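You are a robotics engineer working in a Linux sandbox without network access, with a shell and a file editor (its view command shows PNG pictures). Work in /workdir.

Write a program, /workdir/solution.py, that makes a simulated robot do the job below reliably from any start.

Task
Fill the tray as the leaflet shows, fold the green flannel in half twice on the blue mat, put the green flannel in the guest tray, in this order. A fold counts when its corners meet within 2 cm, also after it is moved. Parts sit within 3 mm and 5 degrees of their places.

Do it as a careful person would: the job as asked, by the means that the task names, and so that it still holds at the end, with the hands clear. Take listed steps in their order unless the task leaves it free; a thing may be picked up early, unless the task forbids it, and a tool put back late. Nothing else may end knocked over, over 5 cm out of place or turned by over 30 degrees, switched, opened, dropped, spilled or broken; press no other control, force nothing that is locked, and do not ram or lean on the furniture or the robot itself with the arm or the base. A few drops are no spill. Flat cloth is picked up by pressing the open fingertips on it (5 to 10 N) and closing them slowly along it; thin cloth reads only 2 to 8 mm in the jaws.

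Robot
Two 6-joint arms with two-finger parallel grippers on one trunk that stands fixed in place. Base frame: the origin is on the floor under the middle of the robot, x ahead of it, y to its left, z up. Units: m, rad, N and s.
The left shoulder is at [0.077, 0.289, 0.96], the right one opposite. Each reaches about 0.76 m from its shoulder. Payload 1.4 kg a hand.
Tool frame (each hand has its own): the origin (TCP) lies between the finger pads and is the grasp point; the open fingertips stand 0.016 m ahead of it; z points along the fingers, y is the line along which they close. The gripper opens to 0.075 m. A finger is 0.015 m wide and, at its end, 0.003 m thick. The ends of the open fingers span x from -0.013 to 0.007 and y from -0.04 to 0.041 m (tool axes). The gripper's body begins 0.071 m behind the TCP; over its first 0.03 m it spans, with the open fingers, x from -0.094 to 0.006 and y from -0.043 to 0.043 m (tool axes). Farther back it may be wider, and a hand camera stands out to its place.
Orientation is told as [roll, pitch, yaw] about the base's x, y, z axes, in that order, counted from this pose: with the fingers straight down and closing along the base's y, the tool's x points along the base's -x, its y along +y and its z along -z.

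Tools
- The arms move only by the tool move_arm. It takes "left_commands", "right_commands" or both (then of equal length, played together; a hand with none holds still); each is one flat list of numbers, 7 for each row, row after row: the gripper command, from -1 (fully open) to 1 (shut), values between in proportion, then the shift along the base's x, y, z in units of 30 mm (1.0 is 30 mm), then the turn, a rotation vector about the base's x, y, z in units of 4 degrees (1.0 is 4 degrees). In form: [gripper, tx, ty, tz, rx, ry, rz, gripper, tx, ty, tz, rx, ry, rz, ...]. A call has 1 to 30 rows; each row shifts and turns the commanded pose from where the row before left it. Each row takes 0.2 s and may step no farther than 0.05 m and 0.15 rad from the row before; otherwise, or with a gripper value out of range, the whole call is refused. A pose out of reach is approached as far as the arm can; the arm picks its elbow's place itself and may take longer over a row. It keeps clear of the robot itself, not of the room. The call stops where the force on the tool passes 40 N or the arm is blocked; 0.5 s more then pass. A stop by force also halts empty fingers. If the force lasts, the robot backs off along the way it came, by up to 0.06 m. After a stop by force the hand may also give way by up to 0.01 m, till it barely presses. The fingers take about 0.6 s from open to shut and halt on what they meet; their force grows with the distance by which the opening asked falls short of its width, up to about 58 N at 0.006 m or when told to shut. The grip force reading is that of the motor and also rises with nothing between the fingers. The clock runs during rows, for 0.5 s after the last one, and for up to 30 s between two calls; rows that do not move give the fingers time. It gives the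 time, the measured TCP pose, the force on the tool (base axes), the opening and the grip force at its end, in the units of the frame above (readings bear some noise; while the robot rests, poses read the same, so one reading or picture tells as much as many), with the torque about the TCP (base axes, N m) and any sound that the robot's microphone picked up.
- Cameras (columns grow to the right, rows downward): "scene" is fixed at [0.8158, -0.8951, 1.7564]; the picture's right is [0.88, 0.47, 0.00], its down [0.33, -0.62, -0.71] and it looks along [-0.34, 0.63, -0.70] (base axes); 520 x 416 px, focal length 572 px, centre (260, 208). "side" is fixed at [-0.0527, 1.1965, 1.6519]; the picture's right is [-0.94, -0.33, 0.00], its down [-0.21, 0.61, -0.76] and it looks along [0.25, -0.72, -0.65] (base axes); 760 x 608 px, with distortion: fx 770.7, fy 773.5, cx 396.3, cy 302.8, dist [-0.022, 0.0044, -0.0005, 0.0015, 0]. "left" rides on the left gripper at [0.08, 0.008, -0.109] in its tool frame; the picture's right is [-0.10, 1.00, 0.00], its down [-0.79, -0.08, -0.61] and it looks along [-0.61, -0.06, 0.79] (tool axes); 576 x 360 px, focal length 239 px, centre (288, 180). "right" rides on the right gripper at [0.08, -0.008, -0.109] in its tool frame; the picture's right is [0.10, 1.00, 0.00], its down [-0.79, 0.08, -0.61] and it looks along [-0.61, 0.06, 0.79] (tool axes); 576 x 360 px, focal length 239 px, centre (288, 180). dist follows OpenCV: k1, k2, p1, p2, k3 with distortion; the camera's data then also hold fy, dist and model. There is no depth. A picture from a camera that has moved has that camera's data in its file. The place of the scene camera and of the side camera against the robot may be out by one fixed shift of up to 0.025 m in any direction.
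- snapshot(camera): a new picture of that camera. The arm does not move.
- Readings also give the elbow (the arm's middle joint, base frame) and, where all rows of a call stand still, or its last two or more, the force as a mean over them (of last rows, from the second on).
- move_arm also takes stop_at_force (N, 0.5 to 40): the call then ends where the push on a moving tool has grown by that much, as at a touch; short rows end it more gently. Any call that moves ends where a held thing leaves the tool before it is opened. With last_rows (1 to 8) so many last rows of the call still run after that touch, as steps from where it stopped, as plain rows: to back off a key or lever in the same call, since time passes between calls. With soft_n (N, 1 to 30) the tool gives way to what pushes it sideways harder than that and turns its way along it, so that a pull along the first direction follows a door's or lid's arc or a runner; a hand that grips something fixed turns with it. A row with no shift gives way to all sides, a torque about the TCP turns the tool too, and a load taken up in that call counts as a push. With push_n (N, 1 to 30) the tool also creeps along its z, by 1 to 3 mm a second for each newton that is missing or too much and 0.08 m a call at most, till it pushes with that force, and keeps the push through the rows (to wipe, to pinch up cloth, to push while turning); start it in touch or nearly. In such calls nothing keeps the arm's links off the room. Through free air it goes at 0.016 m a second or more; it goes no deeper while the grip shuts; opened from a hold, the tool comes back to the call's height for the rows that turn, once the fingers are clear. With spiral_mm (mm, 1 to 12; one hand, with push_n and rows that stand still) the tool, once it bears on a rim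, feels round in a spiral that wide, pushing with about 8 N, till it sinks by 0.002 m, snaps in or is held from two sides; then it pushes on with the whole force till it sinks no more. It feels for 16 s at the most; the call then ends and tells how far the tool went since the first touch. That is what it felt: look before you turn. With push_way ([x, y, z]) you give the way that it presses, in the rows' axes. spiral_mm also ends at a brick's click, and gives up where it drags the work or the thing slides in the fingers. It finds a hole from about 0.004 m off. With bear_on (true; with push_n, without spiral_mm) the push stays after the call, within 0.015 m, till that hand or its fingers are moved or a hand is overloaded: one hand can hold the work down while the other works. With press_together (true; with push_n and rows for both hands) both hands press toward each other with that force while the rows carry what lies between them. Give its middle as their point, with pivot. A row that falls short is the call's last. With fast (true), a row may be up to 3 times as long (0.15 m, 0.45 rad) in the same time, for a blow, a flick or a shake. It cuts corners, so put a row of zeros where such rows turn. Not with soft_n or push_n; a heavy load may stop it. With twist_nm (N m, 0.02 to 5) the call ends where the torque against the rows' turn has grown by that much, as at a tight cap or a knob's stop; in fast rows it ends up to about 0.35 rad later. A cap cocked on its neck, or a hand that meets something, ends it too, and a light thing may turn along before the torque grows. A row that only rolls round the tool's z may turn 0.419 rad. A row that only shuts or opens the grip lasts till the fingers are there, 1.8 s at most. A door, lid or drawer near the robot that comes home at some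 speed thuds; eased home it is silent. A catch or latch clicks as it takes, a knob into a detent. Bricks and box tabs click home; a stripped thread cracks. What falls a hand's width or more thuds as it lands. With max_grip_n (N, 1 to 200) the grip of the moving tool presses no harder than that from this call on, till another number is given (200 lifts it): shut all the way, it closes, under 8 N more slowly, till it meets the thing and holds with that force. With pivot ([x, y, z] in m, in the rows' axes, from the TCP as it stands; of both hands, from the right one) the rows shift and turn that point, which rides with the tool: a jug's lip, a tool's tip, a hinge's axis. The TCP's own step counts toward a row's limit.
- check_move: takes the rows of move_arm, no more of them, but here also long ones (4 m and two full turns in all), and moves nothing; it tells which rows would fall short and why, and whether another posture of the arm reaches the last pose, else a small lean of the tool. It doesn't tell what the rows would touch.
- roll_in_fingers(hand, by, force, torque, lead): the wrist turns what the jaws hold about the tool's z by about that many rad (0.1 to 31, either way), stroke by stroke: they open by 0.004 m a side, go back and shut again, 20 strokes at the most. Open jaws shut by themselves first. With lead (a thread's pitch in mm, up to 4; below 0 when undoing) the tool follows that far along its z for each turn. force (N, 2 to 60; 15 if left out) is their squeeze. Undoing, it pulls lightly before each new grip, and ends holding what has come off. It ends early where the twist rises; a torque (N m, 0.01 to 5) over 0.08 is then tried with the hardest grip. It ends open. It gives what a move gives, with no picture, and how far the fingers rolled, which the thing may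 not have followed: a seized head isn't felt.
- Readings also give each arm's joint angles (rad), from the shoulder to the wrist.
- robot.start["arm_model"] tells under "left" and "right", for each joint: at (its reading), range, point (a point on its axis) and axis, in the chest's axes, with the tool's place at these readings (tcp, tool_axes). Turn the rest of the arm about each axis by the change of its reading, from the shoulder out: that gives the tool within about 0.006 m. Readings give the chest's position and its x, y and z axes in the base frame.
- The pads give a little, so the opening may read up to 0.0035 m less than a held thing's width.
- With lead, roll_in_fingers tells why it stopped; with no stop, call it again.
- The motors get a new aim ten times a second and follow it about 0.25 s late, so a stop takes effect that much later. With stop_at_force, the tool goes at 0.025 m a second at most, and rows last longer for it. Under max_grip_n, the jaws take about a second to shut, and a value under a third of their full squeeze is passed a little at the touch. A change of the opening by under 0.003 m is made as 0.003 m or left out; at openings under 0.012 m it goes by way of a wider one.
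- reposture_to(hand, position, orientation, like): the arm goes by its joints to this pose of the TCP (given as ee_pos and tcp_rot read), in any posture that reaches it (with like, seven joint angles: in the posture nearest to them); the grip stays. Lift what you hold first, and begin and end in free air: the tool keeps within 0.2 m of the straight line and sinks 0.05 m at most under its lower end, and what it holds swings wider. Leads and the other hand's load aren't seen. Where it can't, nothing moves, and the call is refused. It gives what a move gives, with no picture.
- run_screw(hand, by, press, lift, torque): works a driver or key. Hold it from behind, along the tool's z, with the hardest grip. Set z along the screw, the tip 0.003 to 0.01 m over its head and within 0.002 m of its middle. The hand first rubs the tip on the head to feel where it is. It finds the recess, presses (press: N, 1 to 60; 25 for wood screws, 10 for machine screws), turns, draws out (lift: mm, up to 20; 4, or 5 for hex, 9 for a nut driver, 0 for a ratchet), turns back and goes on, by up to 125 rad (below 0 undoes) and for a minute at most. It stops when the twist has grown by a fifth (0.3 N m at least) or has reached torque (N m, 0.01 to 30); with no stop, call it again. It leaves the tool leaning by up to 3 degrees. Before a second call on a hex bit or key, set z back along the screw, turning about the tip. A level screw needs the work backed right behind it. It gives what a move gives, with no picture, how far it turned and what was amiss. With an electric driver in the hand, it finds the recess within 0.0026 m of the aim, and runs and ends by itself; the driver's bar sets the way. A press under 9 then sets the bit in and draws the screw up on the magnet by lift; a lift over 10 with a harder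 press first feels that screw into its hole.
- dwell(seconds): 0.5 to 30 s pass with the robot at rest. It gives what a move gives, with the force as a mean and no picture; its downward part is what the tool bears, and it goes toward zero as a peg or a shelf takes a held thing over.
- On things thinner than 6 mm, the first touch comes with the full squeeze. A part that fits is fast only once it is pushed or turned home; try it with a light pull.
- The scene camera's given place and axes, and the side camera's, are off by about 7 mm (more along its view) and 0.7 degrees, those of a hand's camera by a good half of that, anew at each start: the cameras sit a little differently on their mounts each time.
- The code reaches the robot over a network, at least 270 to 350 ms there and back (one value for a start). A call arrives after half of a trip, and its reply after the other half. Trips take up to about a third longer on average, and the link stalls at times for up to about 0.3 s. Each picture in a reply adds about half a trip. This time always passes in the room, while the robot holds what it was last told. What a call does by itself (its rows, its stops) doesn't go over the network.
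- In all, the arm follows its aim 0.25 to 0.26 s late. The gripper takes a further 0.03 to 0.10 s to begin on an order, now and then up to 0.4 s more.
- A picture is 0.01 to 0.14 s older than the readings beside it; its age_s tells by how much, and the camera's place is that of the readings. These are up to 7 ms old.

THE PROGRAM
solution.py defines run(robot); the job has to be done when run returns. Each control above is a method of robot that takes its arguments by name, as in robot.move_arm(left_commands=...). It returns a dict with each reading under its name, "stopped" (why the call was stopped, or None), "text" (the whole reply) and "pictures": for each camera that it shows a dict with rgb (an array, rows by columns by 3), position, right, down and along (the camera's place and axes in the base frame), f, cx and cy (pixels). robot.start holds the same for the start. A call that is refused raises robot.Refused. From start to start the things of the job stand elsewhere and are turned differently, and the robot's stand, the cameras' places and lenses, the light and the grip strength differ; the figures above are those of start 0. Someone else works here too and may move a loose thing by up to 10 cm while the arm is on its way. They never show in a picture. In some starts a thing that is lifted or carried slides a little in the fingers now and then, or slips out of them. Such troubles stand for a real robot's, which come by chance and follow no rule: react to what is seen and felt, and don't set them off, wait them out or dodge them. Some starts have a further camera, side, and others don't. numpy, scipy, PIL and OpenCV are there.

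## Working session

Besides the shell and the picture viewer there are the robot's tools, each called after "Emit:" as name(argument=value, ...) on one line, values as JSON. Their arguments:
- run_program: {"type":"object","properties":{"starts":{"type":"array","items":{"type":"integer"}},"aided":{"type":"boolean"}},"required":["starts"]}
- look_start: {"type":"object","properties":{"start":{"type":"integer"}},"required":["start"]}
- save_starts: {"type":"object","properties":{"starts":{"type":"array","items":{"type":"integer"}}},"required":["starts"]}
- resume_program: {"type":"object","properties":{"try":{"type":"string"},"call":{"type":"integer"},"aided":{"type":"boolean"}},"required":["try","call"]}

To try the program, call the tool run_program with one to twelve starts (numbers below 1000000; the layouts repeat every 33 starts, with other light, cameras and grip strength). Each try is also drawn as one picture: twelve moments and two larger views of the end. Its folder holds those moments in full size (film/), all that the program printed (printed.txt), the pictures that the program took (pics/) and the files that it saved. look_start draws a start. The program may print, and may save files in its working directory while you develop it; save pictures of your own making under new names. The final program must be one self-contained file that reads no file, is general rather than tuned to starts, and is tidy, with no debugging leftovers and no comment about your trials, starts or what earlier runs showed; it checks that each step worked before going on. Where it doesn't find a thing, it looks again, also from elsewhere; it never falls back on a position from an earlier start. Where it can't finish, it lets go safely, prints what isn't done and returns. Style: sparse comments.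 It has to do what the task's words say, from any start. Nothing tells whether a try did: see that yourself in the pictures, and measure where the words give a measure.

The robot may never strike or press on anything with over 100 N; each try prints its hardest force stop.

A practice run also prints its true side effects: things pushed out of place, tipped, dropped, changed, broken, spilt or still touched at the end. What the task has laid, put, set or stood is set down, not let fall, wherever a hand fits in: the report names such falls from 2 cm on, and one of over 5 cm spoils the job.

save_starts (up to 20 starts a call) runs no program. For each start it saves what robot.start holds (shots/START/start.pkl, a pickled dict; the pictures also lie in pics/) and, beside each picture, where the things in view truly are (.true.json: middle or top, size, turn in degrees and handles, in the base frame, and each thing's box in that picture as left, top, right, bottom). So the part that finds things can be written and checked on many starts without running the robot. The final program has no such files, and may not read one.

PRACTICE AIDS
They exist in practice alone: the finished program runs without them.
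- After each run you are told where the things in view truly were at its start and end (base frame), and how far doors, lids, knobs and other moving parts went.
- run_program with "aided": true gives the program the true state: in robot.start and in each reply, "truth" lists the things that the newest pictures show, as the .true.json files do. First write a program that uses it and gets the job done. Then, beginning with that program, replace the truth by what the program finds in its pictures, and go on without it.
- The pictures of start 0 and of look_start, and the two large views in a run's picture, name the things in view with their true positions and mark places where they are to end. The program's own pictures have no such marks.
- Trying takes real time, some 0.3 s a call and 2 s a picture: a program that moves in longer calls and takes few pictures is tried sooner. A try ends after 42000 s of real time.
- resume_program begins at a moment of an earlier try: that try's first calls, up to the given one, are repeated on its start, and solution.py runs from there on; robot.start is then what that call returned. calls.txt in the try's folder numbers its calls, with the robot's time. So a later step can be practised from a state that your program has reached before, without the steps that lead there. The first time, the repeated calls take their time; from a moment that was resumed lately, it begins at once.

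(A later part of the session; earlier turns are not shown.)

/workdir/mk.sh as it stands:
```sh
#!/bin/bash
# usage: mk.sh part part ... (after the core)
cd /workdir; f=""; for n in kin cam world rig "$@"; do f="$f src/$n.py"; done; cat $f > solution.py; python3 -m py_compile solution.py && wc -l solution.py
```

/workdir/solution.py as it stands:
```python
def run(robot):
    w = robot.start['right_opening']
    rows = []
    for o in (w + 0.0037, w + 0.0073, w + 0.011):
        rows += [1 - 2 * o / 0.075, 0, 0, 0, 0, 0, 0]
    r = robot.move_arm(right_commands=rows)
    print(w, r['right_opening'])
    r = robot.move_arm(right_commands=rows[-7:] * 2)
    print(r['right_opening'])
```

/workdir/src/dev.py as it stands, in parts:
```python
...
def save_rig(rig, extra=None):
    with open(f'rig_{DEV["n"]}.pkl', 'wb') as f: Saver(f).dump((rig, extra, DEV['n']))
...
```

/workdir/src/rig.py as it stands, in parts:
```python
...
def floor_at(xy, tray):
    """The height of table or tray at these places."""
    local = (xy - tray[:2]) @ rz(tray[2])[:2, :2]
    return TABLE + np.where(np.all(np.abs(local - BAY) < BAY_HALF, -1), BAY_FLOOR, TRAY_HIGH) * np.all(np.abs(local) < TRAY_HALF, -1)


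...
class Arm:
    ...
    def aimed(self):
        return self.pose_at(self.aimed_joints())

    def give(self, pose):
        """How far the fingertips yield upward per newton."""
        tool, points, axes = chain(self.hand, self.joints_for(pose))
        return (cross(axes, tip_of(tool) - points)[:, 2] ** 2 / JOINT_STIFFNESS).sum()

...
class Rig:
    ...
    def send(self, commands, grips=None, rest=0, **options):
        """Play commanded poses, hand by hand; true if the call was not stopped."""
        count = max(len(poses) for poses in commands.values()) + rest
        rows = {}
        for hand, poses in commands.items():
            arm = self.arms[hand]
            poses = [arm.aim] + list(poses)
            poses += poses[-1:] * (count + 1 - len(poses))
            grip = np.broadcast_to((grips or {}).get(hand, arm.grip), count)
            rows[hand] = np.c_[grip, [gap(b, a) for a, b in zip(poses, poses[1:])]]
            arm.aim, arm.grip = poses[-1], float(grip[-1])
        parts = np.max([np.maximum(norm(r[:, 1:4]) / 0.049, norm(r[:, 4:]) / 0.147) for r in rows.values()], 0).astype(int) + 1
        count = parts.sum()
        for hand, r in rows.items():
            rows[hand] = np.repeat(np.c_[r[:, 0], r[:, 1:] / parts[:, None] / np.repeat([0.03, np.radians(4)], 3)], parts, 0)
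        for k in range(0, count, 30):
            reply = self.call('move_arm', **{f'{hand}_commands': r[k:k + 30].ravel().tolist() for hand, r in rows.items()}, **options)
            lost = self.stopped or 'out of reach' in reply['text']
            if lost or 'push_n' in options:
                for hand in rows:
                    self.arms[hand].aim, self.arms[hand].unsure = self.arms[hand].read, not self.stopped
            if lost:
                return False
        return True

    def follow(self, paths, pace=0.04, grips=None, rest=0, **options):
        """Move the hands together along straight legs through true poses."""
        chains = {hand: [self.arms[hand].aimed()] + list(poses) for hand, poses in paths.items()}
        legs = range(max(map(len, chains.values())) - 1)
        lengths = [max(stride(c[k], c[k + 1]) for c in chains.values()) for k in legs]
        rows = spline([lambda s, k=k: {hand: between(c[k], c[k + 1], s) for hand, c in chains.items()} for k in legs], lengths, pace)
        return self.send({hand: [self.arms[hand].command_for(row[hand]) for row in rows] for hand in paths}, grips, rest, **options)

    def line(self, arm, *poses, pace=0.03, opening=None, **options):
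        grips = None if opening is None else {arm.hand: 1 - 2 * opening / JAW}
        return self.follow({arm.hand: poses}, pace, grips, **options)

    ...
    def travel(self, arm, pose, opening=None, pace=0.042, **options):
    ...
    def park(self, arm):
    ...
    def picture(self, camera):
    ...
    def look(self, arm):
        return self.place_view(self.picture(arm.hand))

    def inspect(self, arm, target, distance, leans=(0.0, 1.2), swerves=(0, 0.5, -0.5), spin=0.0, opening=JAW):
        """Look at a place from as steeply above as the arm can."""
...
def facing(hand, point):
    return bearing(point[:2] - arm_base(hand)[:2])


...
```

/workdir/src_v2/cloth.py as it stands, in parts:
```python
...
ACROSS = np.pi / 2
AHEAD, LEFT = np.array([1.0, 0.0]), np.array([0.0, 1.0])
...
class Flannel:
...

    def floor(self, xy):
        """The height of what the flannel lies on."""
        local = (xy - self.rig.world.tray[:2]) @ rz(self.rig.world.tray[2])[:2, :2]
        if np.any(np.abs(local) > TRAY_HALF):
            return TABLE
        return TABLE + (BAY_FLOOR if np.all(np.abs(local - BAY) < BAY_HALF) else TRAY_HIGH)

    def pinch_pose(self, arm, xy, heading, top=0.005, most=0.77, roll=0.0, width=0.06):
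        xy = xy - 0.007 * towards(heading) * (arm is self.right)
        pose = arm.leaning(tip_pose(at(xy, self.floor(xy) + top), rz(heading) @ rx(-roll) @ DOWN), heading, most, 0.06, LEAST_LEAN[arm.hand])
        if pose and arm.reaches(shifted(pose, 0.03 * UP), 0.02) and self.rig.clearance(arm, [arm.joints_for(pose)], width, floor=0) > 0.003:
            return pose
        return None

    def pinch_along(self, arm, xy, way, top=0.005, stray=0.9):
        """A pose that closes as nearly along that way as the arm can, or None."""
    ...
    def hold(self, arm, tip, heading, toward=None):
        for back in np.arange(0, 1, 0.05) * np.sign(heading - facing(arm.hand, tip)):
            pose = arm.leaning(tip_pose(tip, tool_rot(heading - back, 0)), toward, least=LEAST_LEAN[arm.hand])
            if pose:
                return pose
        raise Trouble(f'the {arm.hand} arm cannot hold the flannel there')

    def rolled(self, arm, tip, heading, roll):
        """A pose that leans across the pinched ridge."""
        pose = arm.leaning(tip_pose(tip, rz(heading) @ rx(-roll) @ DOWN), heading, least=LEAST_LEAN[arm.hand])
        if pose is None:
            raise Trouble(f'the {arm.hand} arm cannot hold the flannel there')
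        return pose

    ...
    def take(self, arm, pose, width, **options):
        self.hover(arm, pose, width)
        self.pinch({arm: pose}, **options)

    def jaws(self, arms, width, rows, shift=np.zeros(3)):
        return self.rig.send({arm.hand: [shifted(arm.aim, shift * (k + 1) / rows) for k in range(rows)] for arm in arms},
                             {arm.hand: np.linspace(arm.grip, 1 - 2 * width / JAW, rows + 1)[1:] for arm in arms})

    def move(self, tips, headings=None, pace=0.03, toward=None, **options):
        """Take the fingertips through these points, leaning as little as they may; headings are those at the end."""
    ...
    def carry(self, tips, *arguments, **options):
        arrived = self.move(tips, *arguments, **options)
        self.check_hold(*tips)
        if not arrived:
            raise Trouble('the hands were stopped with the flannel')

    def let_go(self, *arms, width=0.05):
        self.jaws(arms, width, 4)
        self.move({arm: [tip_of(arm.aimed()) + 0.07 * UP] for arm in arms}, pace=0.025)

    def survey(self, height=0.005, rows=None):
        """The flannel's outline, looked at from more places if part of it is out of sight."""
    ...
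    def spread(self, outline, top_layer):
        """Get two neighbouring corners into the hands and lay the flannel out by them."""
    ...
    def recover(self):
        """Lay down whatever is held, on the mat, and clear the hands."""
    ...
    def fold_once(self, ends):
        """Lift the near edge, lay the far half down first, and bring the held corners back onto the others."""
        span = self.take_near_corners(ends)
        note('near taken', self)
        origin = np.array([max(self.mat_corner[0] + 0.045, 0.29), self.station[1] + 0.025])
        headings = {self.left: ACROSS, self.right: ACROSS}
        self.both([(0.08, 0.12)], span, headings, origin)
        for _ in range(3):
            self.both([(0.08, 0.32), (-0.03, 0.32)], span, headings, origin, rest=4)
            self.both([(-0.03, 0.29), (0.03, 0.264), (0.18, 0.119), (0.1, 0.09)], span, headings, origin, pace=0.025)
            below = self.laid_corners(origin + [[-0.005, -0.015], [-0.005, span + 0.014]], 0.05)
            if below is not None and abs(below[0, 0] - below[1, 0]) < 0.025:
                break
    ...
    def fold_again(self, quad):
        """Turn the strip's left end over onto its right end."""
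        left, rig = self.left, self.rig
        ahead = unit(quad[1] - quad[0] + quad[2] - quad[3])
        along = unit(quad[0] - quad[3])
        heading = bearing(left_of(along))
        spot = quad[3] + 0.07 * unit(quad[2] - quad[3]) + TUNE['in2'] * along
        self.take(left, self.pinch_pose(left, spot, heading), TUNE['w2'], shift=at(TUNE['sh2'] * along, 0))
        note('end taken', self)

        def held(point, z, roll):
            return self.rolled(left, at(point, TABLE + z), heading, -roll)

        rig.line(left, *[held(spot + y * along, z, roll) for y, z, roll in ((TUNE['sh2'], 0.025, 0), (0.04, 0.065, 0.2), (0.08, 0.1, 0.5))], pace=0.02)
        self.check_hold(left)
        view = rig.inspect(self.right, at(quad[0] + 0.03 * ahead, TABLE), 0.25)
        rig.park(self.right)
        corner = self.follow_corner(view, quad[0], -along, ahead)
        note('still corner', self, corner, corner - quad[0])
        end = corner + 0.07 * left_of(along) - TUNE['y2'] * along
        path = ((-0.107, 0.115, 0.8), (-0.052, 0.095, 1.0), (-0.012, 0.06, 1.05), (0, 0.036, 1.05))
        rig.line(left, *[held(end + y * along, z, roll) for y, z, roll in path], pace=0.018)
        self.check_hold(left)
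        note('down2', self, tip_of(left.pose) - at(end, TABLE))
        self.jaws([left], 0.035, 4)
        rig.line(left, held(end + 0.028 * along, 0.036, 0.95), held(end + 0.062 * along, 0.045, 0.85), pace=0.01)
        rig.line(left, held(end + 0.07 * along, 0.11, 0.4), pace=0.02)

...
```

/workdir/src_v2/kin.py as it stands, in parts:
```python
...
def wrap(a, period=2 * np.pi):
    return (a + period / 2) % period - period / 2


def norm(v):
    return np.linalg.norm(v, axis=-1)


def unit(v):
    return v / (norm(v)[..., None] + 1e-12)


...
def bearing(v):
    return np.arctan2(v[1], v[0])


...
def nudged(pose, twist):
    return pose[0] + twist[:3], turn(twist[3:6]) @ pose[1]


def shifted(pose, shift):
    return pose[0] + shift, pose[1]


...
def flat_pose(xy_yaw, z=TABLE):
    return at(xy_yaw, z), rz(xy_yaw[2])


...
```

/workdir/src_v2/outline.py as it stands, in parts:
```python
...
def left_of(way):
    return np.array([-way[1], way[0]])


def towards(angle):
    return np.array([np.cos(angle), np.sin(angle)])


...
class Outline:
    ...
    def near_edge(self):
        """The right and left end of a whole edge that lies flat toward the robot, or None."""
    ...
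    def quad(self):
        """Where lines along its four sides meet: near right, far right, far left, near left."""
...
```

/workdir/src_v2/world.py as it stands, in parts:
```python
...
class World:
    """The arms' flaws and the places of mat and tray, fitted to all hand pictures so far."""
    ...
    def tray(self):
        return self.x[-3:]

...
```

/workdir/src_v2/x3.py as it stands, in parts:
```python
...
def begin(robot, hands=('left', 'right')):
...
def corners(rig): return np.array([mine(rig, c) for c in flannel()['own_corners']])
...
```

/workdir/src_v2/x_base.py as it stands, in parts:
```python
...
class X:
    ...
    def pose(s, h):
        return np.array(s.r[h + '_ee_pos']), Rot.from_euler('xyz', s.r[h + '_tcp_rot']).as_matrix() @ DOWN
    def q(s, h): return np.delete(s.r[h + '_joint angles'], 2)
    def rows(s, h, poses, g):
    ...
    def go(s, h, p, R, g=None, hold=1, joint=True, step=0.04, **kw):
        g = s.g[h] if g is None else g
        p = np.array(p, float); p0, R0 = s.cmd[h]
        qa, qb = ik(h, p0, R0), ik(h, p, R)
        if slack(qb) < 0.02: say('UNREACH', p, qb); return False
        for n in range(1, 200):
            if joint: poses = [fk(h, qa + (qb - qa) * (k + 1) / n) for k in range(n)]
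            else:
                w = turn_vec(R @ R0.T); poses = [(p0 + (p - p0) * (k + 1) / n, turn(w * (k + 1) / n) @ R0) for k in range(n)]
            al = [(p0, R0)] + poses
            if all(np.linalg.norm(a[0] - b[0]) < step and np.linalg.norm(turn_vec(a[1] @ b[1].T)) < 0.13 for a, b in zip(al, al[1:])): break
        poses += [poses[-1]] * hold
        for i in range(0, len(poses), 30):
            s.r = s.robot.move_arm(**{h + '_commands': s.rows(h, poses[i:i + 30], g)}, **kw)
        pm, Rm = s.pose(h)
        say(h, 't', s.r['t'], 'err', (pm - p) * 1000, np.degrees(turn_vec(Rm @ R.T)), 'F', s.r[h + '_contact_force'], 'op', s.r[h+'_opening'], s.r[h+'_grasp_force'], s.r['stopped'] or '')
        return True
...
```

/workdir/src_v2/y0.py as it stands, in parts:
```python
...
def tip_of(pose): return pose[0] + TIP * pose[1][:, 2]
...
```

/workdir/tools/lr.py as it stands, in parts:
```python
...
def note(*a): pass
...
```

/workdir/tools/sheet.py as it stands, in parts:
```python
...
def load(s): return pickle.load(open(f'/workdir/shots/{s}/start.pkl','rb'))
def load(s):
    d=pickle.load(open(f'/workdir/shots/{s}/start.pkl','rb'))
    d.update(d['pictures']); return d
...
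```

```bash
cd /workdir; sed -n '/^class Thing/,$p' src/parts.py | head -60; cat runs/024_start0/say.txt | sed -E 's/^\[([0-9]+) ([^]]*)\]/\1 \2/' | cut -c1-200 | head -40
```

```text
class Thing:
    """A shape somewhere: in the room, or riding on the tray or in a hand."""

    def __init__(self, name, shape):
        self.name, self.shape = name, shape
        self.base = self.local = None

    def put(self, pose, base=None):
        self.base, self.local = base, compose(invert(base.pose), pose) if base else pose

    @property
    def pose(self):
        return compose(self.base.pose, self.local) if self.base else self.local

    def solids(self):
        return [carry(self.pose, piece.points[::2]) for piece in self.shape.pieces]

    def distance(self, points):
        local = carry(invert(self.pose), points)
        return np.min([piece.distance(local) for piece in self.shape.pieces], 0)

    def hides(self, points, eye):
        back = invert(self.pose)
        points, eye = carry(back, points), carry(back, eye)
        if norm(cross(self.shape.middle - eye, unit(points - eye))).min(initial=1) > np.hypot(self.shape.radius, self.shape.height / 2):
            return np.zeros(len(points), bool)
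        return self.shape.hides(points, eye)


class Sight:
    """What one view shows of a shape at about a pose."""

    def __init__(self, view, shape, pose, screens):
        self.view, self.shape = view, shape
        points, normals, pieces = shape.contour(view, compose(invert(pose), view.pose))
        self.full = len(points)
        shown = self.shown(carry(pose, points), screens)
        self.points, self.normals, self.pieces = points[shown], normals[shown], pieces[shown]

    def shown(self, points, screens):
        view = self.view
        shown = view.sees(view.project(points), 4) & (view.local(points)[:, 2] > 0.03)
        for screen in screens:
            shown &= ~screen.hides(points, view.pose[0])
        return shown

    def find(self, pose, reach):
        """The likeliest edge across each point."""
        view, uv, rows = self.view, self.view.project(carry(pose, self.points)), np.arange(len(self.points))
        profiles, offsets = across(view.colour, uv, self.normals, reach + 2)
        level = ndimage.gaussian_filter1d(profiles, 6, axis=1)
        rise = rises(profiles) / norm(level)[..., None]
        strength = np.sqrt(np.maximum(9 * (rise ** 2).sum(-1) - 8 * (rise * unit(level)).sum(-1) ** 2, 0))
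        hues = sample(view.hues, uv[:, None] + offsets[:, None] * self.normals[:, None])
        own = np.ones_like(strength)
        for k, piece in enumerate(self.shape.pieces):
            own[self.pieces == k] = likeness_in_shade(hues[self.pieces == k], piece.colour, self.shape.labelled and k == 0)
        fitting = 0.15 + np.roll(own, 9, 1) * (1 - 0.5 * np.roll(own, -9, 1))
        crests = (strength == ndimage.maximum_filter1d(strength, 5, axis=1)) & (np.abs(offsets) <= reach) & (strength > 0.025)
        merit = crests * np.sqrt(np.minimum(strength, 0.25)) * fitting * np.exp(-(offsets / reach) ** 2)
28 54s world [ 0.4574 -0.0002 -0.0027] [ 0.4835  0.4251 -0.0023] [0.455 0.    0.74 ]
28 54s station [0.3335 0.1971] [0.2735 0.1451]
32 60s SURVEY None 226 | T ((598,283,8),(509,253,3),(556,227,20),(448,427,4)) open 0.22
41 94s length 331 False | T ((383,311,245),(306,302,143),(410,215,343),(414,315,471)) open 0.12 | l 3 (41,55,7) w7.0
45 107s tail (-18,47) (894,448) True 1111100 | T ((490,269,3),(314,241,11),(534,239,53),(551,358,140)) open 0.25 | l 3 (43,52,-20) w7.0
51 124s tail taken | T ((487,270,3),(340,248,22),(531,245,49),(551,359,140)) open 0.25 | l 3 (43,53,-20) w7.0 | r 1 (-1,-1,5) w4.5
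58 148s apex (68,173) (983,-182) True | T ((401,371,3),(512,222,120),(536,379,3),(541,540,3)) open 0.36 | r 1 (-5,2,3) w4.5
64 167s apex taken | T ((426,363,15),(513,222,120),(521,375,3),(546,540,3)) open 0.36 | l 0 (-0,0,-1) w4.7 | r 1 (-5,3,4) w4.5
74 201s SURVEY [(346,190) (348,504)] 778 | T ((474,471,8),(528,169,4),(346,189,3),(347,507,3)) open 0.73
74 201s TUNE {'sh2': 0.026, 'sh3': 0.0, 'flip': 1.0}
83 232s near taken | T ((456,470,8),(511,175,4),(371,180,19),(367,494,15)) open 0.66 | l 3 (-1,9,1) w4.0 | r 2 (1,-16,-0) w4.0
88 243s laid [(318,211) (315,524)] | T ((316,522,3),(321,208,3),(421,210,95),(420,508,87)) open 0.56 | l 3 (-1,8,0) w4.0 | r 2 (-0,-16,-2) w3.7
90 248s down [(-1,0,22) (-3,-1,18)] | T ((316,523,3),(321,208,3),(346,208,23),(344,507,18)) open 0.51 | l 3 (-2,9,0) w4.0 | r 2 (-4,-14,1) w3.7
100 272s FOLD1 ((317,203),(479,210),(470,529),(311,520)) | T ((316,522,3),(321,207,3),(330,210,10),(310,507,8)) open 0.51
100 272s F1 T-B (9,3,7) T'-B' (-6,-15,5) B moved ((3,-4),(1,-2))
106 285s end taken | T ((330,522,15),(320,216,3),(329,218,10),(321,512,23)) open 0.48 | l 0 (-49,38,1) w6.7
110 300s still corner (318,209) (1,6) | T ((325,447,109),(320,216,3),(329,218,10),(319,435,114)) open 0.37 | l 0 (-57,24,13) w6.3
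112 304s down2 (2,-1,34) | T ((330,259,56),(320,216,3),(329,217,10),(325,237,52)) open 0.26 | l 0 (-58,7,22) w5.0
119 318s FOLD2 ((320,208),(479,218),(475,378),(311,371)) | T ((326,221,23),(320,216,3),(325,217,9),(322,217,16)) open 0.26
119 318s F2 T,B',T' ((5,1),(6,5),(2,1)) z (3,9,23,16) max 8
121 322s closeup F2 121
124 333s closeup F2 124
131 353s spine taken | T ((323,240,23),(318,235,3),(323,237,9),(320,237,16)) open 0.22 | l 0 (-69,-103,3) w13.2
134 361s over bay | T ((326,-122,90),(333,-99,54),(329,-104,70),(327,-118,80)) open 0.12 | l 0 (-73,-43,-85) w13.0
141 375s STOWED ((-84,-64),(78,-74),(82,79),(-80,94)) | T ((317,-60,30),(322,-65,11),(321,-62,17),(320,-65,24)) open 0.25
141 375s F3 T,B',T' ((-1,3),(-5,5),(-2,0)) z (11,17,30,24) max 7
143 381s closeup F3 143
146 391s closeup F3 146
155 409s SURVEY None 283 | T ((317,-60,30),(322,-65,11),(321,-62,17),(320,-65,24)) open 0.25
164 439s length 151 True | T ((304,205,442),(432,207,401),(337,196,416),(323,199,425)) open 0.12 | l 2 (-37,-59,-52) w11.0
164 439s TROUBLE no corner hangs clear [spread] | T ((304,205,442),(432,207,401),(337,196,416),(323,199,425)) open 0.12 | l 2 (-37,-59,-52) w11.0
175 461s SURVEY None 319 | T ((452,594,3),(537,397,7),(461,547,17),(468,587,9)) open 0.3
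184 491s length 307 False | T ((461,270,165),(496,284,199),(404,289,498),(374,293,399)) open 0.11 | l 2 (31,27,35) w4.0
188 504s tail (-44,30) (997,-74) True 1111111 | T ((388,116,3),(414,111,4),(561,314,146),(492,333,65)) open 0.32 | l 2 (52,6,9) w4.0
194 522s tail taken | T ((391,119,3),(411,119,5),(560,313,145),(491,337,66)) open 0.29 | l 2 (51,5,8) w4.0 | r 0 (74,-100,-12) w6.5
201 541s apex (152,23) (754,657) False | T ((481,193,3),(527,203,5),(597,489,5),(510,450,27)) open 0.27 | r 1 (9,-14,-107) w6.0
201 541s TROUBLE the left hand cannot pinch the flannel where it lies [spread take_apex take] | T ((481,193,3),(527,203,5),(597,489,5),(510,450,27)) open 0.27 | r 1 (9,-14,-107) w6.0
210 571s SURVEY None 286 | T ((344,200,3),(426,166,6),(467,294,3),(448,380,3)) open 0.27
214 582s STOP stopped in row 7 (left hand): the held thing left the tool; the commanded pose is now the measured one []
220 602s length 148 True | T ((356,301,354),(369,249,313),(432,279,404),(422,319,376)) open 0.16 | l 2 (61,15,-56) w10.3
```

```bash
cd /workdir && cp src/cloth.py src_v2/cloth_024.py && python3 - <<'E'
p='src/cloth.py'; s=open(p).read()
s=s.replace('''    def floor(self, xy):
        """The height of what the flannel lies on."""
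        local = (xy - self.rig.world.tray[:2]) @ rz(self.rig.world.tray[2])[:2, :2]
        if np.any(np.abs(local) > TRAY_HALF):
            return TABLE
        return TABLE + (BAY_FLOOR if np.all(np.abs(local - BAY) < BAY_HALF) else TRAY_HIGH)
''','''    def floor(self, xy):
        return float(floor_at(xy, self.rig.world.tray))
''')
s=s.replace("max(self.mat_corner[0] + 0.045, 0.29)","max(self.mat_corner[0] + 0.045, 0.305)")
s=s.replace("""        return self.rig.send({arm.hand: [shifted(arm.aim, shift * (k + 1) / rows) for k in range(rows)] for arm in arms},
                             {arm.hand: np.linspace(arm.grip, 1 - 2 * width / JAW, rows + 1)[1:] for arm in arms})""",
"""        return self.rig.send({arm.hand: [shifted(arm.aim, shift * (k + 1) / rows) for k in range(rows)] for arm in arms},
                             {arm.hand: 1 - 2 * np.linspace(arm.opening, width, rows + 1)[1:].clip(0, JAW) / JAW for arm in arms})""")
s=s.replace("spot = quad[3] + 0.07 * unit(quad[2] - quad[3]) + TUNE['in2'] * along","spot = quad[3] + TUNE['d2'] * unit(quad[2] - quad[3]) + TUNE['in2'] * along")
s=s.replace("end = corner + 0.07 * left_of(along) - TUNE['y2'] * along","end = corner + (TUNE['d2'] - 0.007) * left_of(along) - TUNE['y2'] * along")
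open(p,'w').write(s)
E
cat > src/z6.py <<'E'

TUNE = dict(x=0.033, yr=-0.003, yl=-0.012, y2=0.033, in2=0.02, w2=0.06, sh2=0.026, d2=0.07)
def rel(rig, ids):
    c = corners(rig)[ids]
    return mm(c[1:, :2] - c[0, :2]) + ' z' + mm(c[:, 2] - TABLE) + ' max ' + mm(norm(c[:, None, :2] - c[:, :2]).max())
def worst(rig):
    c = corners(rig)[:, :2]; return norm(c[:, None] - c).max()
class Lab(Flannel):
    def peek(self, spot, inward, tag, views=((-0.1, 0.0), (0.5, 0.0))):
        ns = []
        for lean, off in views:
            base = wrap(bearing(inward) + off - facing('left', spot))
            with contextlib.suppress(Trouble):
                ns.append(self.rig.inspect(self.left, at(spot, self.floor(spot) + 0.012), 0.19, (lean, lean + 0.35), base + np.array([0, -0.4, 0.4, -0.8, 0.8])).n)
        if not ns: self.rig.look(self.left)
        say('peek', tag, *ns)
    def press(self, spots, top, force=4.0, shift=None):
        rig = self.rig
        poses = {arm: self.hold(arm, at(spot, self.floor(spot) + top), ACROSS if len(spots) > 1 else facing('left', spot)) for arm, spot in spots.items()}
        if len(spots) == 1: rig.travel(self.left, shifted(poses[self.left], 0.06 * UP), opening=0)
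        rig.follow({arm.hand: [shifted(pose, 0.05 * UP), shifted(pose, 0.025 * UP)] for arm, pose in poses.items()}, 0.02, {arm.hand: 1.0 for arm in poses})
        aims = {arm: shifted(pose, 0.7 * at(shifted(pose, 0.025 * UP)[0] - arm.pose[0], 0) - (0.003 + force * arm.give(pose)) * UP) for arm, pose in poses.items()}
        rig.follow({arm.hand: [aim] for arm, aim in aims.items()}, 0.01, rest=1)
        if shift is not None:
            arm = self.left; goal = arm.pose[0][:2] + shift
            say('pressed', mm(tip_of(arm.pose) - at(spots[arm], TABLE)))
            for _ in range(3):
                miss = goal - arm.pose[0][:2]
                if norm(miss) < 0.002: break
                aims[arm] = shifted(aims[arm], at(miss, 0)); rig.line(arm, aims[arm], pace=0.006, rest=1)
            say('slid', mm(shift), 'miss', mm(goal - arm.pose[0][:2]))
        rig.follow({arm.hand: [shifted(arm.pose, 0.02 * UP), shifted(pose, 0.06 * UP)] for arm, pose in poses.items()}, 0.02)
    def lift_packet(self, quad, d, style):
        left = self.left
        ahead = unit(quad[1] - quad[0] + quad[2] - quad[3]); along = left_of(ahead)
        if style == 'corner':
            ahead = unit(ahead + along); spot = quad[0] + 0.029 * ahead
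        else:
            spot = quad[0] + d * unit(quad[3] - quad[0]) + 0.026 * ahead
        heading = bearing(left_of(ahead))
        shift = 0.0 if style == 'sym' else 0.03
        self.take(left, self.pinch_pose(left, spot, heading, 0.011, roll=0.2), JAW, force=8.0, shift=at(shift * ahead, 0))
        say('packet taken w', '%.1f' % (left.opening * 1000))
        more = 0.045 * (style == 'corner')
        self.carry({left: [at(spot + a * ahead, TABLE + z) for a, z in ((shift, 0.045), (0.06, 0.12), (0.08 + more / 2, 0.18 + more))]}, pace=0.02)
        return heading
    def lay_packet(self, centre, yaw, d, style, release):
        """yaw: direction from the corner stack along the pinched hem"""
        left = self.left
        along = towards(yaw); ahead = -left_of(along); floor = self.floor(centre); more = 0
        if style == 'corner':
            ahead = unit(ahead + along); along = left_of(ahead); more = 0.033; origin = centre
        else:
            origin = centre + (d - 0.079) * along
        heading = bearing(along)
        path = ((0.085 + more, 0.175 + 2 * more), (0.085 + more, 0.135 + 2 * more), (0.04 + more, 0.115 + 2 * more), (-0.02 - more / 2, 0.065 + more / 2), (-0.04 - more, 0.04))
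        points = [at(origin + a * ahead, floor + z) for a, z in path]
        self.carry({left: points[:1]}, {left: heading}, pace=0.025, rest=2)
        self.rig.picture('scene'); c = corners(self.rig) - tip_of(left.pose); say('hanging', mm(c), 'n', DEV['n'])
        self.carry({left: points[1:]}, pace=0.015)
        end = origin - (0.045 + more) * ahead
        if release == 'plain':
            self.carry({left: [at(end, floor + 0.022)]}, pace=0.015)
            self.let_go(left, width=0.06)
        else:
            def glide(*path): self.rig.line(left, *[self.rolled(left, at(end + a * ahead, floor + z), heading, 0.55) for a, z in path], pace=0.012)
            glide((0, 0.026)); self.jaws([left], left.opening + 0.02, 4); glide((-0.035, 0.036), (-0.042, 0.055))
            self.move({left: [at(tip_of(left.aimed()), floor + 0.1)]})
    def pick_top(self, corner, ways):
        for a, b in (ways, ways[::-1]):
            pose = self.pinch_along(self.left, corner + 0.06 * a + 0.024 * b, a, 0.02, 0.3)
            if pose: break
        self.take(self.left, pose, 0.058, force=5.0)
        say('top taken w', '%.1f' % (self.left.opening * 1000))
    def pick(self, outline, top_layer):
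        if DEV.get('stack') is None: return Flannel.pick(self, outline, top_layer)
        self.pick_top(*DEV.pop('stack'))

def one_round(f, rng, ends):
    rig = f.rig; left, right = f.left, f.right
    below = f.fold_once(ends)
    held = [a for a in DEV['log'] if a[0] == 'down'][-1]
    T, T2 = (norm(held[2] - tip_of(held[3][h][0])).argmin() for h in ('right', 'left'))
    ids = [(2 * T - T2) % 4, T, (2 * T2 - T) % 4, T2]
    def f1(tag):
        c = corners(rig)[ids]; say(tag, 'T-B', mm(c[1] - c[0]), "T'-B'", mm(c[3] - c[2]), 'B moved', mm(c[[0, 2], :2] - below)); return c
    rig.look(right); rig.look(left); f1('F1 laid')
    along = unit(below[1] - below[0]); ahead = -left_of(along)
    if rng.random() < 0.7:
        f.press({right: below[0] + 0.03 * ahead + 0.012 * along, left: below[1] + 0.03 * ahead - 0.025 * along}, 0.008)
        rig.look(left); f1('F1 patted')
    rig.park(right)
    for k, side, want in ((2, -1, -0.016), (0, 1, -0.004)):
        inward = ahead + side * along
        for again in range(3):
            f.peek(below[k // 2], inward, f'F1_{k}', ((-0.1, 0.0), (0.5, 0.0)) if again == 0 else ((-0.1, 0.0),))
            c = f1('F1 seen'); err = c[k, :2] + want * along - c[k + 1, :2]
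            if norm(err) < 0.006 or norm(err) > 0.04 or again == 2: break
            f.press({left: c[k + 1, :2] + 0.011 * inward}, 0.008, shift=err)
    o = f.survey(0.008); q = o.quad(); f1('F1 final')
    save_rig(rig, DEV['tray'])
    TUNE.update(d2=rng.choice([0.055, 0.07])); w = rng.choice([0.06, 0.075]); TUNE.update(w2=w, in2=w / 2 - 0.01, sh2=w / 2 - 0.004)
    say('TUNE2', mm(float(TUNE['d2'])), mm(float(w)))
    f.fold_again(q)
    o = f.survey(0.014, f.station[1] + np.array([-0.05, 0.09])); q = o.quad(); say("F2 T,B',T'", rel(rig, ids), 'quad', mm(q - corners(rig)[ids[0], :2]))
    f.peek(q[0], AHEAD + LEFT, 'F2')
    save_rig(rig, DEV['tray'])
    DEV['stack'] = q[0], (LEFT, AHEAD)
    for k in range(3):
        if worst(rig) > 0.04: return
        style, d = [('edge', 0.075), ('edge', 0.048), ('edge', 0.022), ('corner', 0.0), ('sym', 0.048)][rng.choice(5, p=[.2, .3, .2, .15, .15])]
        release = rng.choice(['plain', 'rolled'])
        before = rel(rig, ids); DEV['stack'] = None
        f.lift_packet(q, d, style)
        if k < 2:
            centre = np.maximum(f.station + [0.085, 0.1], [0.39, 0])
            f.lay_packet(centre, ACROSS, d, style, release)
            q = f.survey(0.014, centre[1] + np.array([-0.14, 0.0])).quad(); stack = q[0], (LEFT, AHEAD)
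        else:
            centre = carry(flat_pose(rig.world.tray), at(BAY, 0))[:2]
            f.lay_packet(centre, rig.world.tray[2], d, style, release)
            q = f.survey(0.022, centre[1] + np.array([-0.1, 0.02])).quad(); stack = q[3], (AHEAD, -LEFT)
        say('CARRY', k, style, mm(d), release, '\n   ', before, '\n   ', rel(rig, ids), 'quad', mm(q - centre))
        DEV['stack'] = stack
        f.peek(stack[0], sum(stack[1]), f'C{k}')

def run(robot):
    rig = begin(robot); f = Lab(rig)
    rng = np.random.default_rng(int(rig.world.tray[0] * 1e6))
    say('station', f.station, f.mat_corner)
    top, tries = False, 0
    while DEV['t'] < 1150:
        try:
            if DEV.get('stack') is not None:
                tries = 0; f.spread(None, True); continue
            o = f.survey(); ends = o.near_edge(); note('SURVEY', f, ends, o.area / SHEET ** 2)
            if ends is None or tries > 1:
                was, tries = top, 0
                top = not top and o.area < 0.55 * SHEET ** 2
                f.spread(o, was and o.area < 0.55 * SHEET ** 2); continue
            tries += 1
            one_round(f, rng, ends); top = False
        except Trouble as e:
            note('TROUBLE', f, str(e), [t.name for t in traceback.extract_tb(e.__traceback__)[1:4]]); f.recover()
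E
./mk.sh setup outline cloth z0 z6 dev
```

```text
1818 solution.py
```

```bash
cd /workdir && cat > tools/mock.py <<'E'
"""kinematic stand-in for the robot, to catch errors and reach problems offline"""
import sys, os, pickle, types, numpy as np
os.makedirs('/tmp/mock', exist_ok=True); os.chdir('/tmp/mock')
if os.path.exists('say.txt'): os.remove('say.txt')
S = types.ModuleType('sol'); sys.modules['sol'] = S
exec(compile(open('/workdir/solution.py').read(), '/workdir/solution.py', 'exec'), S.__dict__)
from scipy.spatial.transform import Rotation as Rot
class Fake:
    class Refused(Exception): pass
    def __init__(s):
        s.pose = {h: S.PARKED[h] for h in S.SIDE}; s.open = {h: .075 for h in S.SIDE}; s.t = 0; s.trace = []
        s.start = pickle.load(open('/workdir/shots/0/start.pkl', 'rb')); s.start.update(s.reply())
    def reply(s):
        r = dict(t=s.t, stopped=None, text='')
        for h, (p, R) in s.pose.items():
            q = S.ik(h, (p, R)); assert q is not None, 'out of reach'
            r.update({h + '_joint angles': np.insert(q, 2, 0), h + '_ee_pos': p, h + '_tcp_rot': Rot.from_matrix(R @ S.DOWN).as_euler('xyz'),
                      h + '_opening': s.open[h], h + '_contact_force': [0, 0, 0]})
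        return r
    def move_arm(s, left_commands=None, right_commands=None, **kw):
        n = len(left_commands or right_commands) // 7
        for k in range(n):
            for h, c in (('left', left_commands), ('right', right_commands)):
                if c:
                    row = np.array(c[7 * k:7 * k + 7]); assert abs(row[0]) <= 1, row
                    s.pose[h] = S.nudged(s.pose[h], row[1:] * np.repeat([.03, np.radians(4)], 3)); s.open[h] = max(.075 * (1 - row[0]) / 2, .004)
            s.trace.append((dict(s.pose), dict(s.open)))
        s.t += .2 * n + .9
        return s.reply()
    def reposture_to(s, hand, position, orientation): return s.reply()
    def dwell(s, seconds): s.t += seconds; return s.reply()
def make(tray_xy):
    robot = Fake(); rig = S.Rig(robot)
    rig.world = S.World(np.r_[tray_xy, 0], np.r_[np.add(tray_xy, [.025, .425]), 0])
    rig.picture = lambda c: None
    rig.look = lambda arm: types.SimpleNamespace(n=0)
    for a in rig.arms.values(): a.unsure = False
    return robot, rig
LAYOUTS = [(.455, 0), (.455, .1), (.505, .05), (.355, .05), (.355, -.1), (.505, -.1), (.405, .1)]
E
cat > tools/m1.py <<'E'
from mock import *
import traceback
for L in LAYOUTS:
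    robot, rig = make(L); f = S.Lab(rig); print(L, f.station)
    S.corners = lambda rig: np.zeros((4, 3))
    def t(name, fn):
        t0 = robot.t
        try: fn()
        except S.Trouble as e:
            print('  ', name, 'TROUBLE', e, [x.name for x in traceback.extract_tb(e.__traceback__)[2:5]]); f.recover()
    b = np.array([[max(f.mat_corner[0] + .045, .305) - .005, f.station[1] + .01]] * 2) + [[0, 0], [0, .31]]
    for arm, s in ((f.right, 0), (f.left, 1)): rig.travel(arm, f.hold(arm, S.at(b[s], .83), S.ACROSS))
    t('pat', lambda: f.press({f.right: b[0] + [.03, .012], f.left: b[1] + [.03, -.025]}, .008)); rig.park(f.right)
    for k, side in ((1, -1), (0, 1)):
        t('peek', lambda: f.peek(b[k], np.array([1., side]), 'x'))
        t('slide', lambda: f.press({f.left: b[k] + .011 * np.array([1, side])}, .008, shift=np.array([-.01, 0])))
    q = b[0] + np.array([[0, 0], [.158, 0], [.158, .158], [0, .158]])
    for style, d in [('edge', 0.075), ('edge', 0.022), ('corner', 0.0)]:
        for release in ('plain', 'rolled'):
            for bay in (0, 1):
                c = np.array(L) + S.BAY if bay else np.maximum(f.station + [0.085, 0.1], [0.39, 0])
                t(f'{style} {d} {release} {bay}', lambda: (f.lift_packet(q, d, style), f.lay_packet(c, 0.0 if bay else S.ACROSS, d, style, release)))
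    c = np.array(L) + S.BAY + [-.079, .079]
    t('peek bay', lambda: f.peek(c, np.array([1., -1]), 'bay'))
    t('top bay', lambda: f.pick_top(c, (S.AHEAD, -S.LEFT)))
print(open('say.txt').read().count('\n')); os.system('grep peek say.txt | cut -d" " -f4- | tr "\n" "|"')
E
cd tools && time python3 m1.py
```

```text
x 0 0|x 0 0|bay 0 0|x 0 0|x 0 0|bay 0 0|x 0 0|x 0 0|bay 0 0|x 0 0|x 0 0|bay 0|x 0 0|x 0 0|bay 0|x 0 0|x 0 0|bay 0 0|x 0 0|x 0 0|bay 0 0|(0.455, 0) [0.33  0.197]
   corner 0.0 plain 0 TROUBLE the left hand cannot pinch the flannel where it lies ['lift_packet', 'take', 'hover']
   corner 0.0 plain 1 TROUBLE the left hand cannot pinch the flannel where it lies ['lift_packet', 'take', 'hover']
   corner 0.0 rolled 0 TROUBLE the left hand cannot pinch the flannel where it lies ['lift_packet', 'take', 'hover']
   corner 0.0 rolled 1 TROUBLE the left hand cannot pinch the flannel where it lies ['lift_packet', 'take', 'hover']
(0.455, 0.1) [0.295 0.257]
   corner 0.0 plain 0 TROUBLE the left hand cannot pinch the flannel where it lies ['lift_packet', 'take', 'hover']
   corner 0.0 plain 1 TROUBLE the left hand cannot pinch the flannel where it lies ['lift_packet', 'take', 'hover']
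   corner 0.0 rolled 0 TROUBLE the left hand cannot pinch the flannel where it lies ['lift_packet', 'take', 'hover']
   corner 0.0 rolled 1 TROUBLE the left hand cannot pinch the flannel where it lies ['lift_packet', 'take', 'hover']
(0.505, 0.05) [0.348 0.215]
   corner 0.0 plain 0 TROUBLE the left hand cannot pinch the flannel where it lies ['lift_packet', 'take', 'hover']
   corner 0.0 plain 1 TROUBLE the left hand cannot pinch the flannel where it lies ['lift_packet', 'take', 'hover']
   corner 0.0 rolled 0 TROUBLE the left hand cannot pinch the flannel where it lies ['lift_packet', 'take', 'hover']
   corner 0.0 rolled 1 TROUBLE the left hand cannot pinch the flannel where it lies ['lift_packet', 'take', 'hover']
(0.355, 0.05) [0.295 0.247]
   corner 0.0 plain 0 TROUBLE the left hand cannot pinch the flannel where it lies ['lift_packet', 'take', 'hover']
   corner 0.0 plain 1 TROUBLE the left hand cannot pinch the flannel where it lies ['lift_packet', 'take', 'hover']
   corner 0.0 rolled 0 TROUBLE the left hand cannot pinch the flannel where it lies ['lift_packet', 'take', 'hover']
   corner 0.0 rolled 1 TROUBLE the left hand cannot pinch the flannel where it lies ['lift_packet', 'take', 'hover']
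(0.355, -0.1) [0.295 0.15 ]
   corner 0.0 plain 0 TROUBLE the left hand cannot pinch the flannel where it lies ['lift_packet', 'take', 'hover']
   corner 0.0 plain 1 TROUBLE the left hand cannot pinch the flannel where it lies ['lift_packet', 'take', 'hover']
   corner 0.0 rolled 0 TROUBLE the left hand cannot pinch the flannel where it lies ['lift_packet', 'take', 'hover']
   corner 0.0 rolled 1 TROUBLE the left hand cannot pinch the flannel where it lies ['lift_packet', 'take', 'hover']
(0.505, -0.1) [0.38 0.15]
   corner 0.0 plain 0 TROUBLE the left hand cannot pinch the flannel where it lies ['lift_packet', 'take', 'hover']
   corner 0.0 plain 1 TROUBLE the left hand cannot pinch the flannel where it lies ['lift_packet', 'take', 'hover']
   corner 0.0 rolled 0 TROUBLE the left hand cannot pinch the flannel where it lies ['lift_packet', 'take', 'hover']
   corner 0.0 rolled 1 TROUBLE the left hand cannot pinch the flannel where it lies ['lift_packet', 'take', 'hover']
(0.405, 0.1) [0.295 0.257]
   corner 0.0 plain 0 TROUBLE the left hand cannot pinch the flannel where it lies ['lift_packet', 'take', 'hover']
   corner 0.0 plain 1 TROUBLE the left hand cannot pinch the flannel where it lies ['lift_packet', 'take', 'hover']
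   corner 0.0 rolled 0 TROUBLE the left hand cannot pinch the flannel where it lies ['lift_packet', 'take', 'hover']
   corner 0.0 rolled 1 TROUBLE the left hand cannot pinch the flannel where it lies ['lift_packet', 'take', 'hover']
168
real	0m16.125s
user	0m16.182s
sys	0m0.086s
```

```bash
cd /workdir && python3 - <<'E'
p='src/z6.py'; s=open(p).read()
s=s.replace("""        heading = bearing(left_of(ahead))
        shift =""","""        sign = -1 if style == 'corner' else 1
        heading = bearing(sign * left_of(ahead))
        shift =""")
s=s.replace("0.011, roll=0.2), JAW","0.011, roll=0.2 * sign), JAW")
s=s.replace("        heading = bearing(along)\n        path","        sign = -1 if style == 'corner' else 1\n        heading = bearing(sign * along)\n        path")
s=s.replace("floor + z), heading, 0.55) for a, z in path], pace=0.012)","floor + z), heading, 0.55 * sign) for a, z in path], pace=0.012)")
s=s.replace("""            f.lay_packet(centre, rig.world.tray[2], d, style, release)
            q = f.survey(0.022, centre[1] + np.array([-0.1, 0.02])).quad(); stack = q[3], (AHEAD, -LEFT)""","""            if style == 'corner': release = 'plain'
            f.lay_packet(centre, rig.world.tray[2] + ACROSS * (style == 'corner'), d, style, release)
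            q = f.survey(0.022, centre[1] + np.array([-0.1, 0.02])).quad(); stack = (q[3], (AHEAD, -LEFT)) if style != 'corner' else (q[0], (AHEAD, LEFT))""")
open(p,'w').write(s)
p='tools/m1.py'; s=open(p).read()
s=s.replace("0.0 if bay else S.ACROSS","0.0 if bay and style != 'corner' else S.ACROSS")
open(p,'w').write(s)
E
./mk.sh setup outline cloth z0 z6 dev; cd tools && python3 m1.py
```

```text
1821 solution.py
x 0 0|x 0 0|bay 0 0|x 0 0|x 0 0|bay 0 0|x 0 0|x 0 0|bay 0 0|x 0 0|x 0 0|bay 0|x 0 0|x 0 0|bay 0|x 0 0|x 0 0|bay 0 0|x 0 0|x 0 0|bay 0 0|(0.455, 0) [0.33  0.197]
(0.455, 0.1) [0.295 0.257]
(0.505, 0.05) [0.348 0.215]
(0.355, 0.05) [0.295 0.247]
(0.355, -0.1) [0.295 0.15 ]
(0.505, -0.1) [0.38 0.15]
(0.405, 0.1) [0.295 0.257]
224
```

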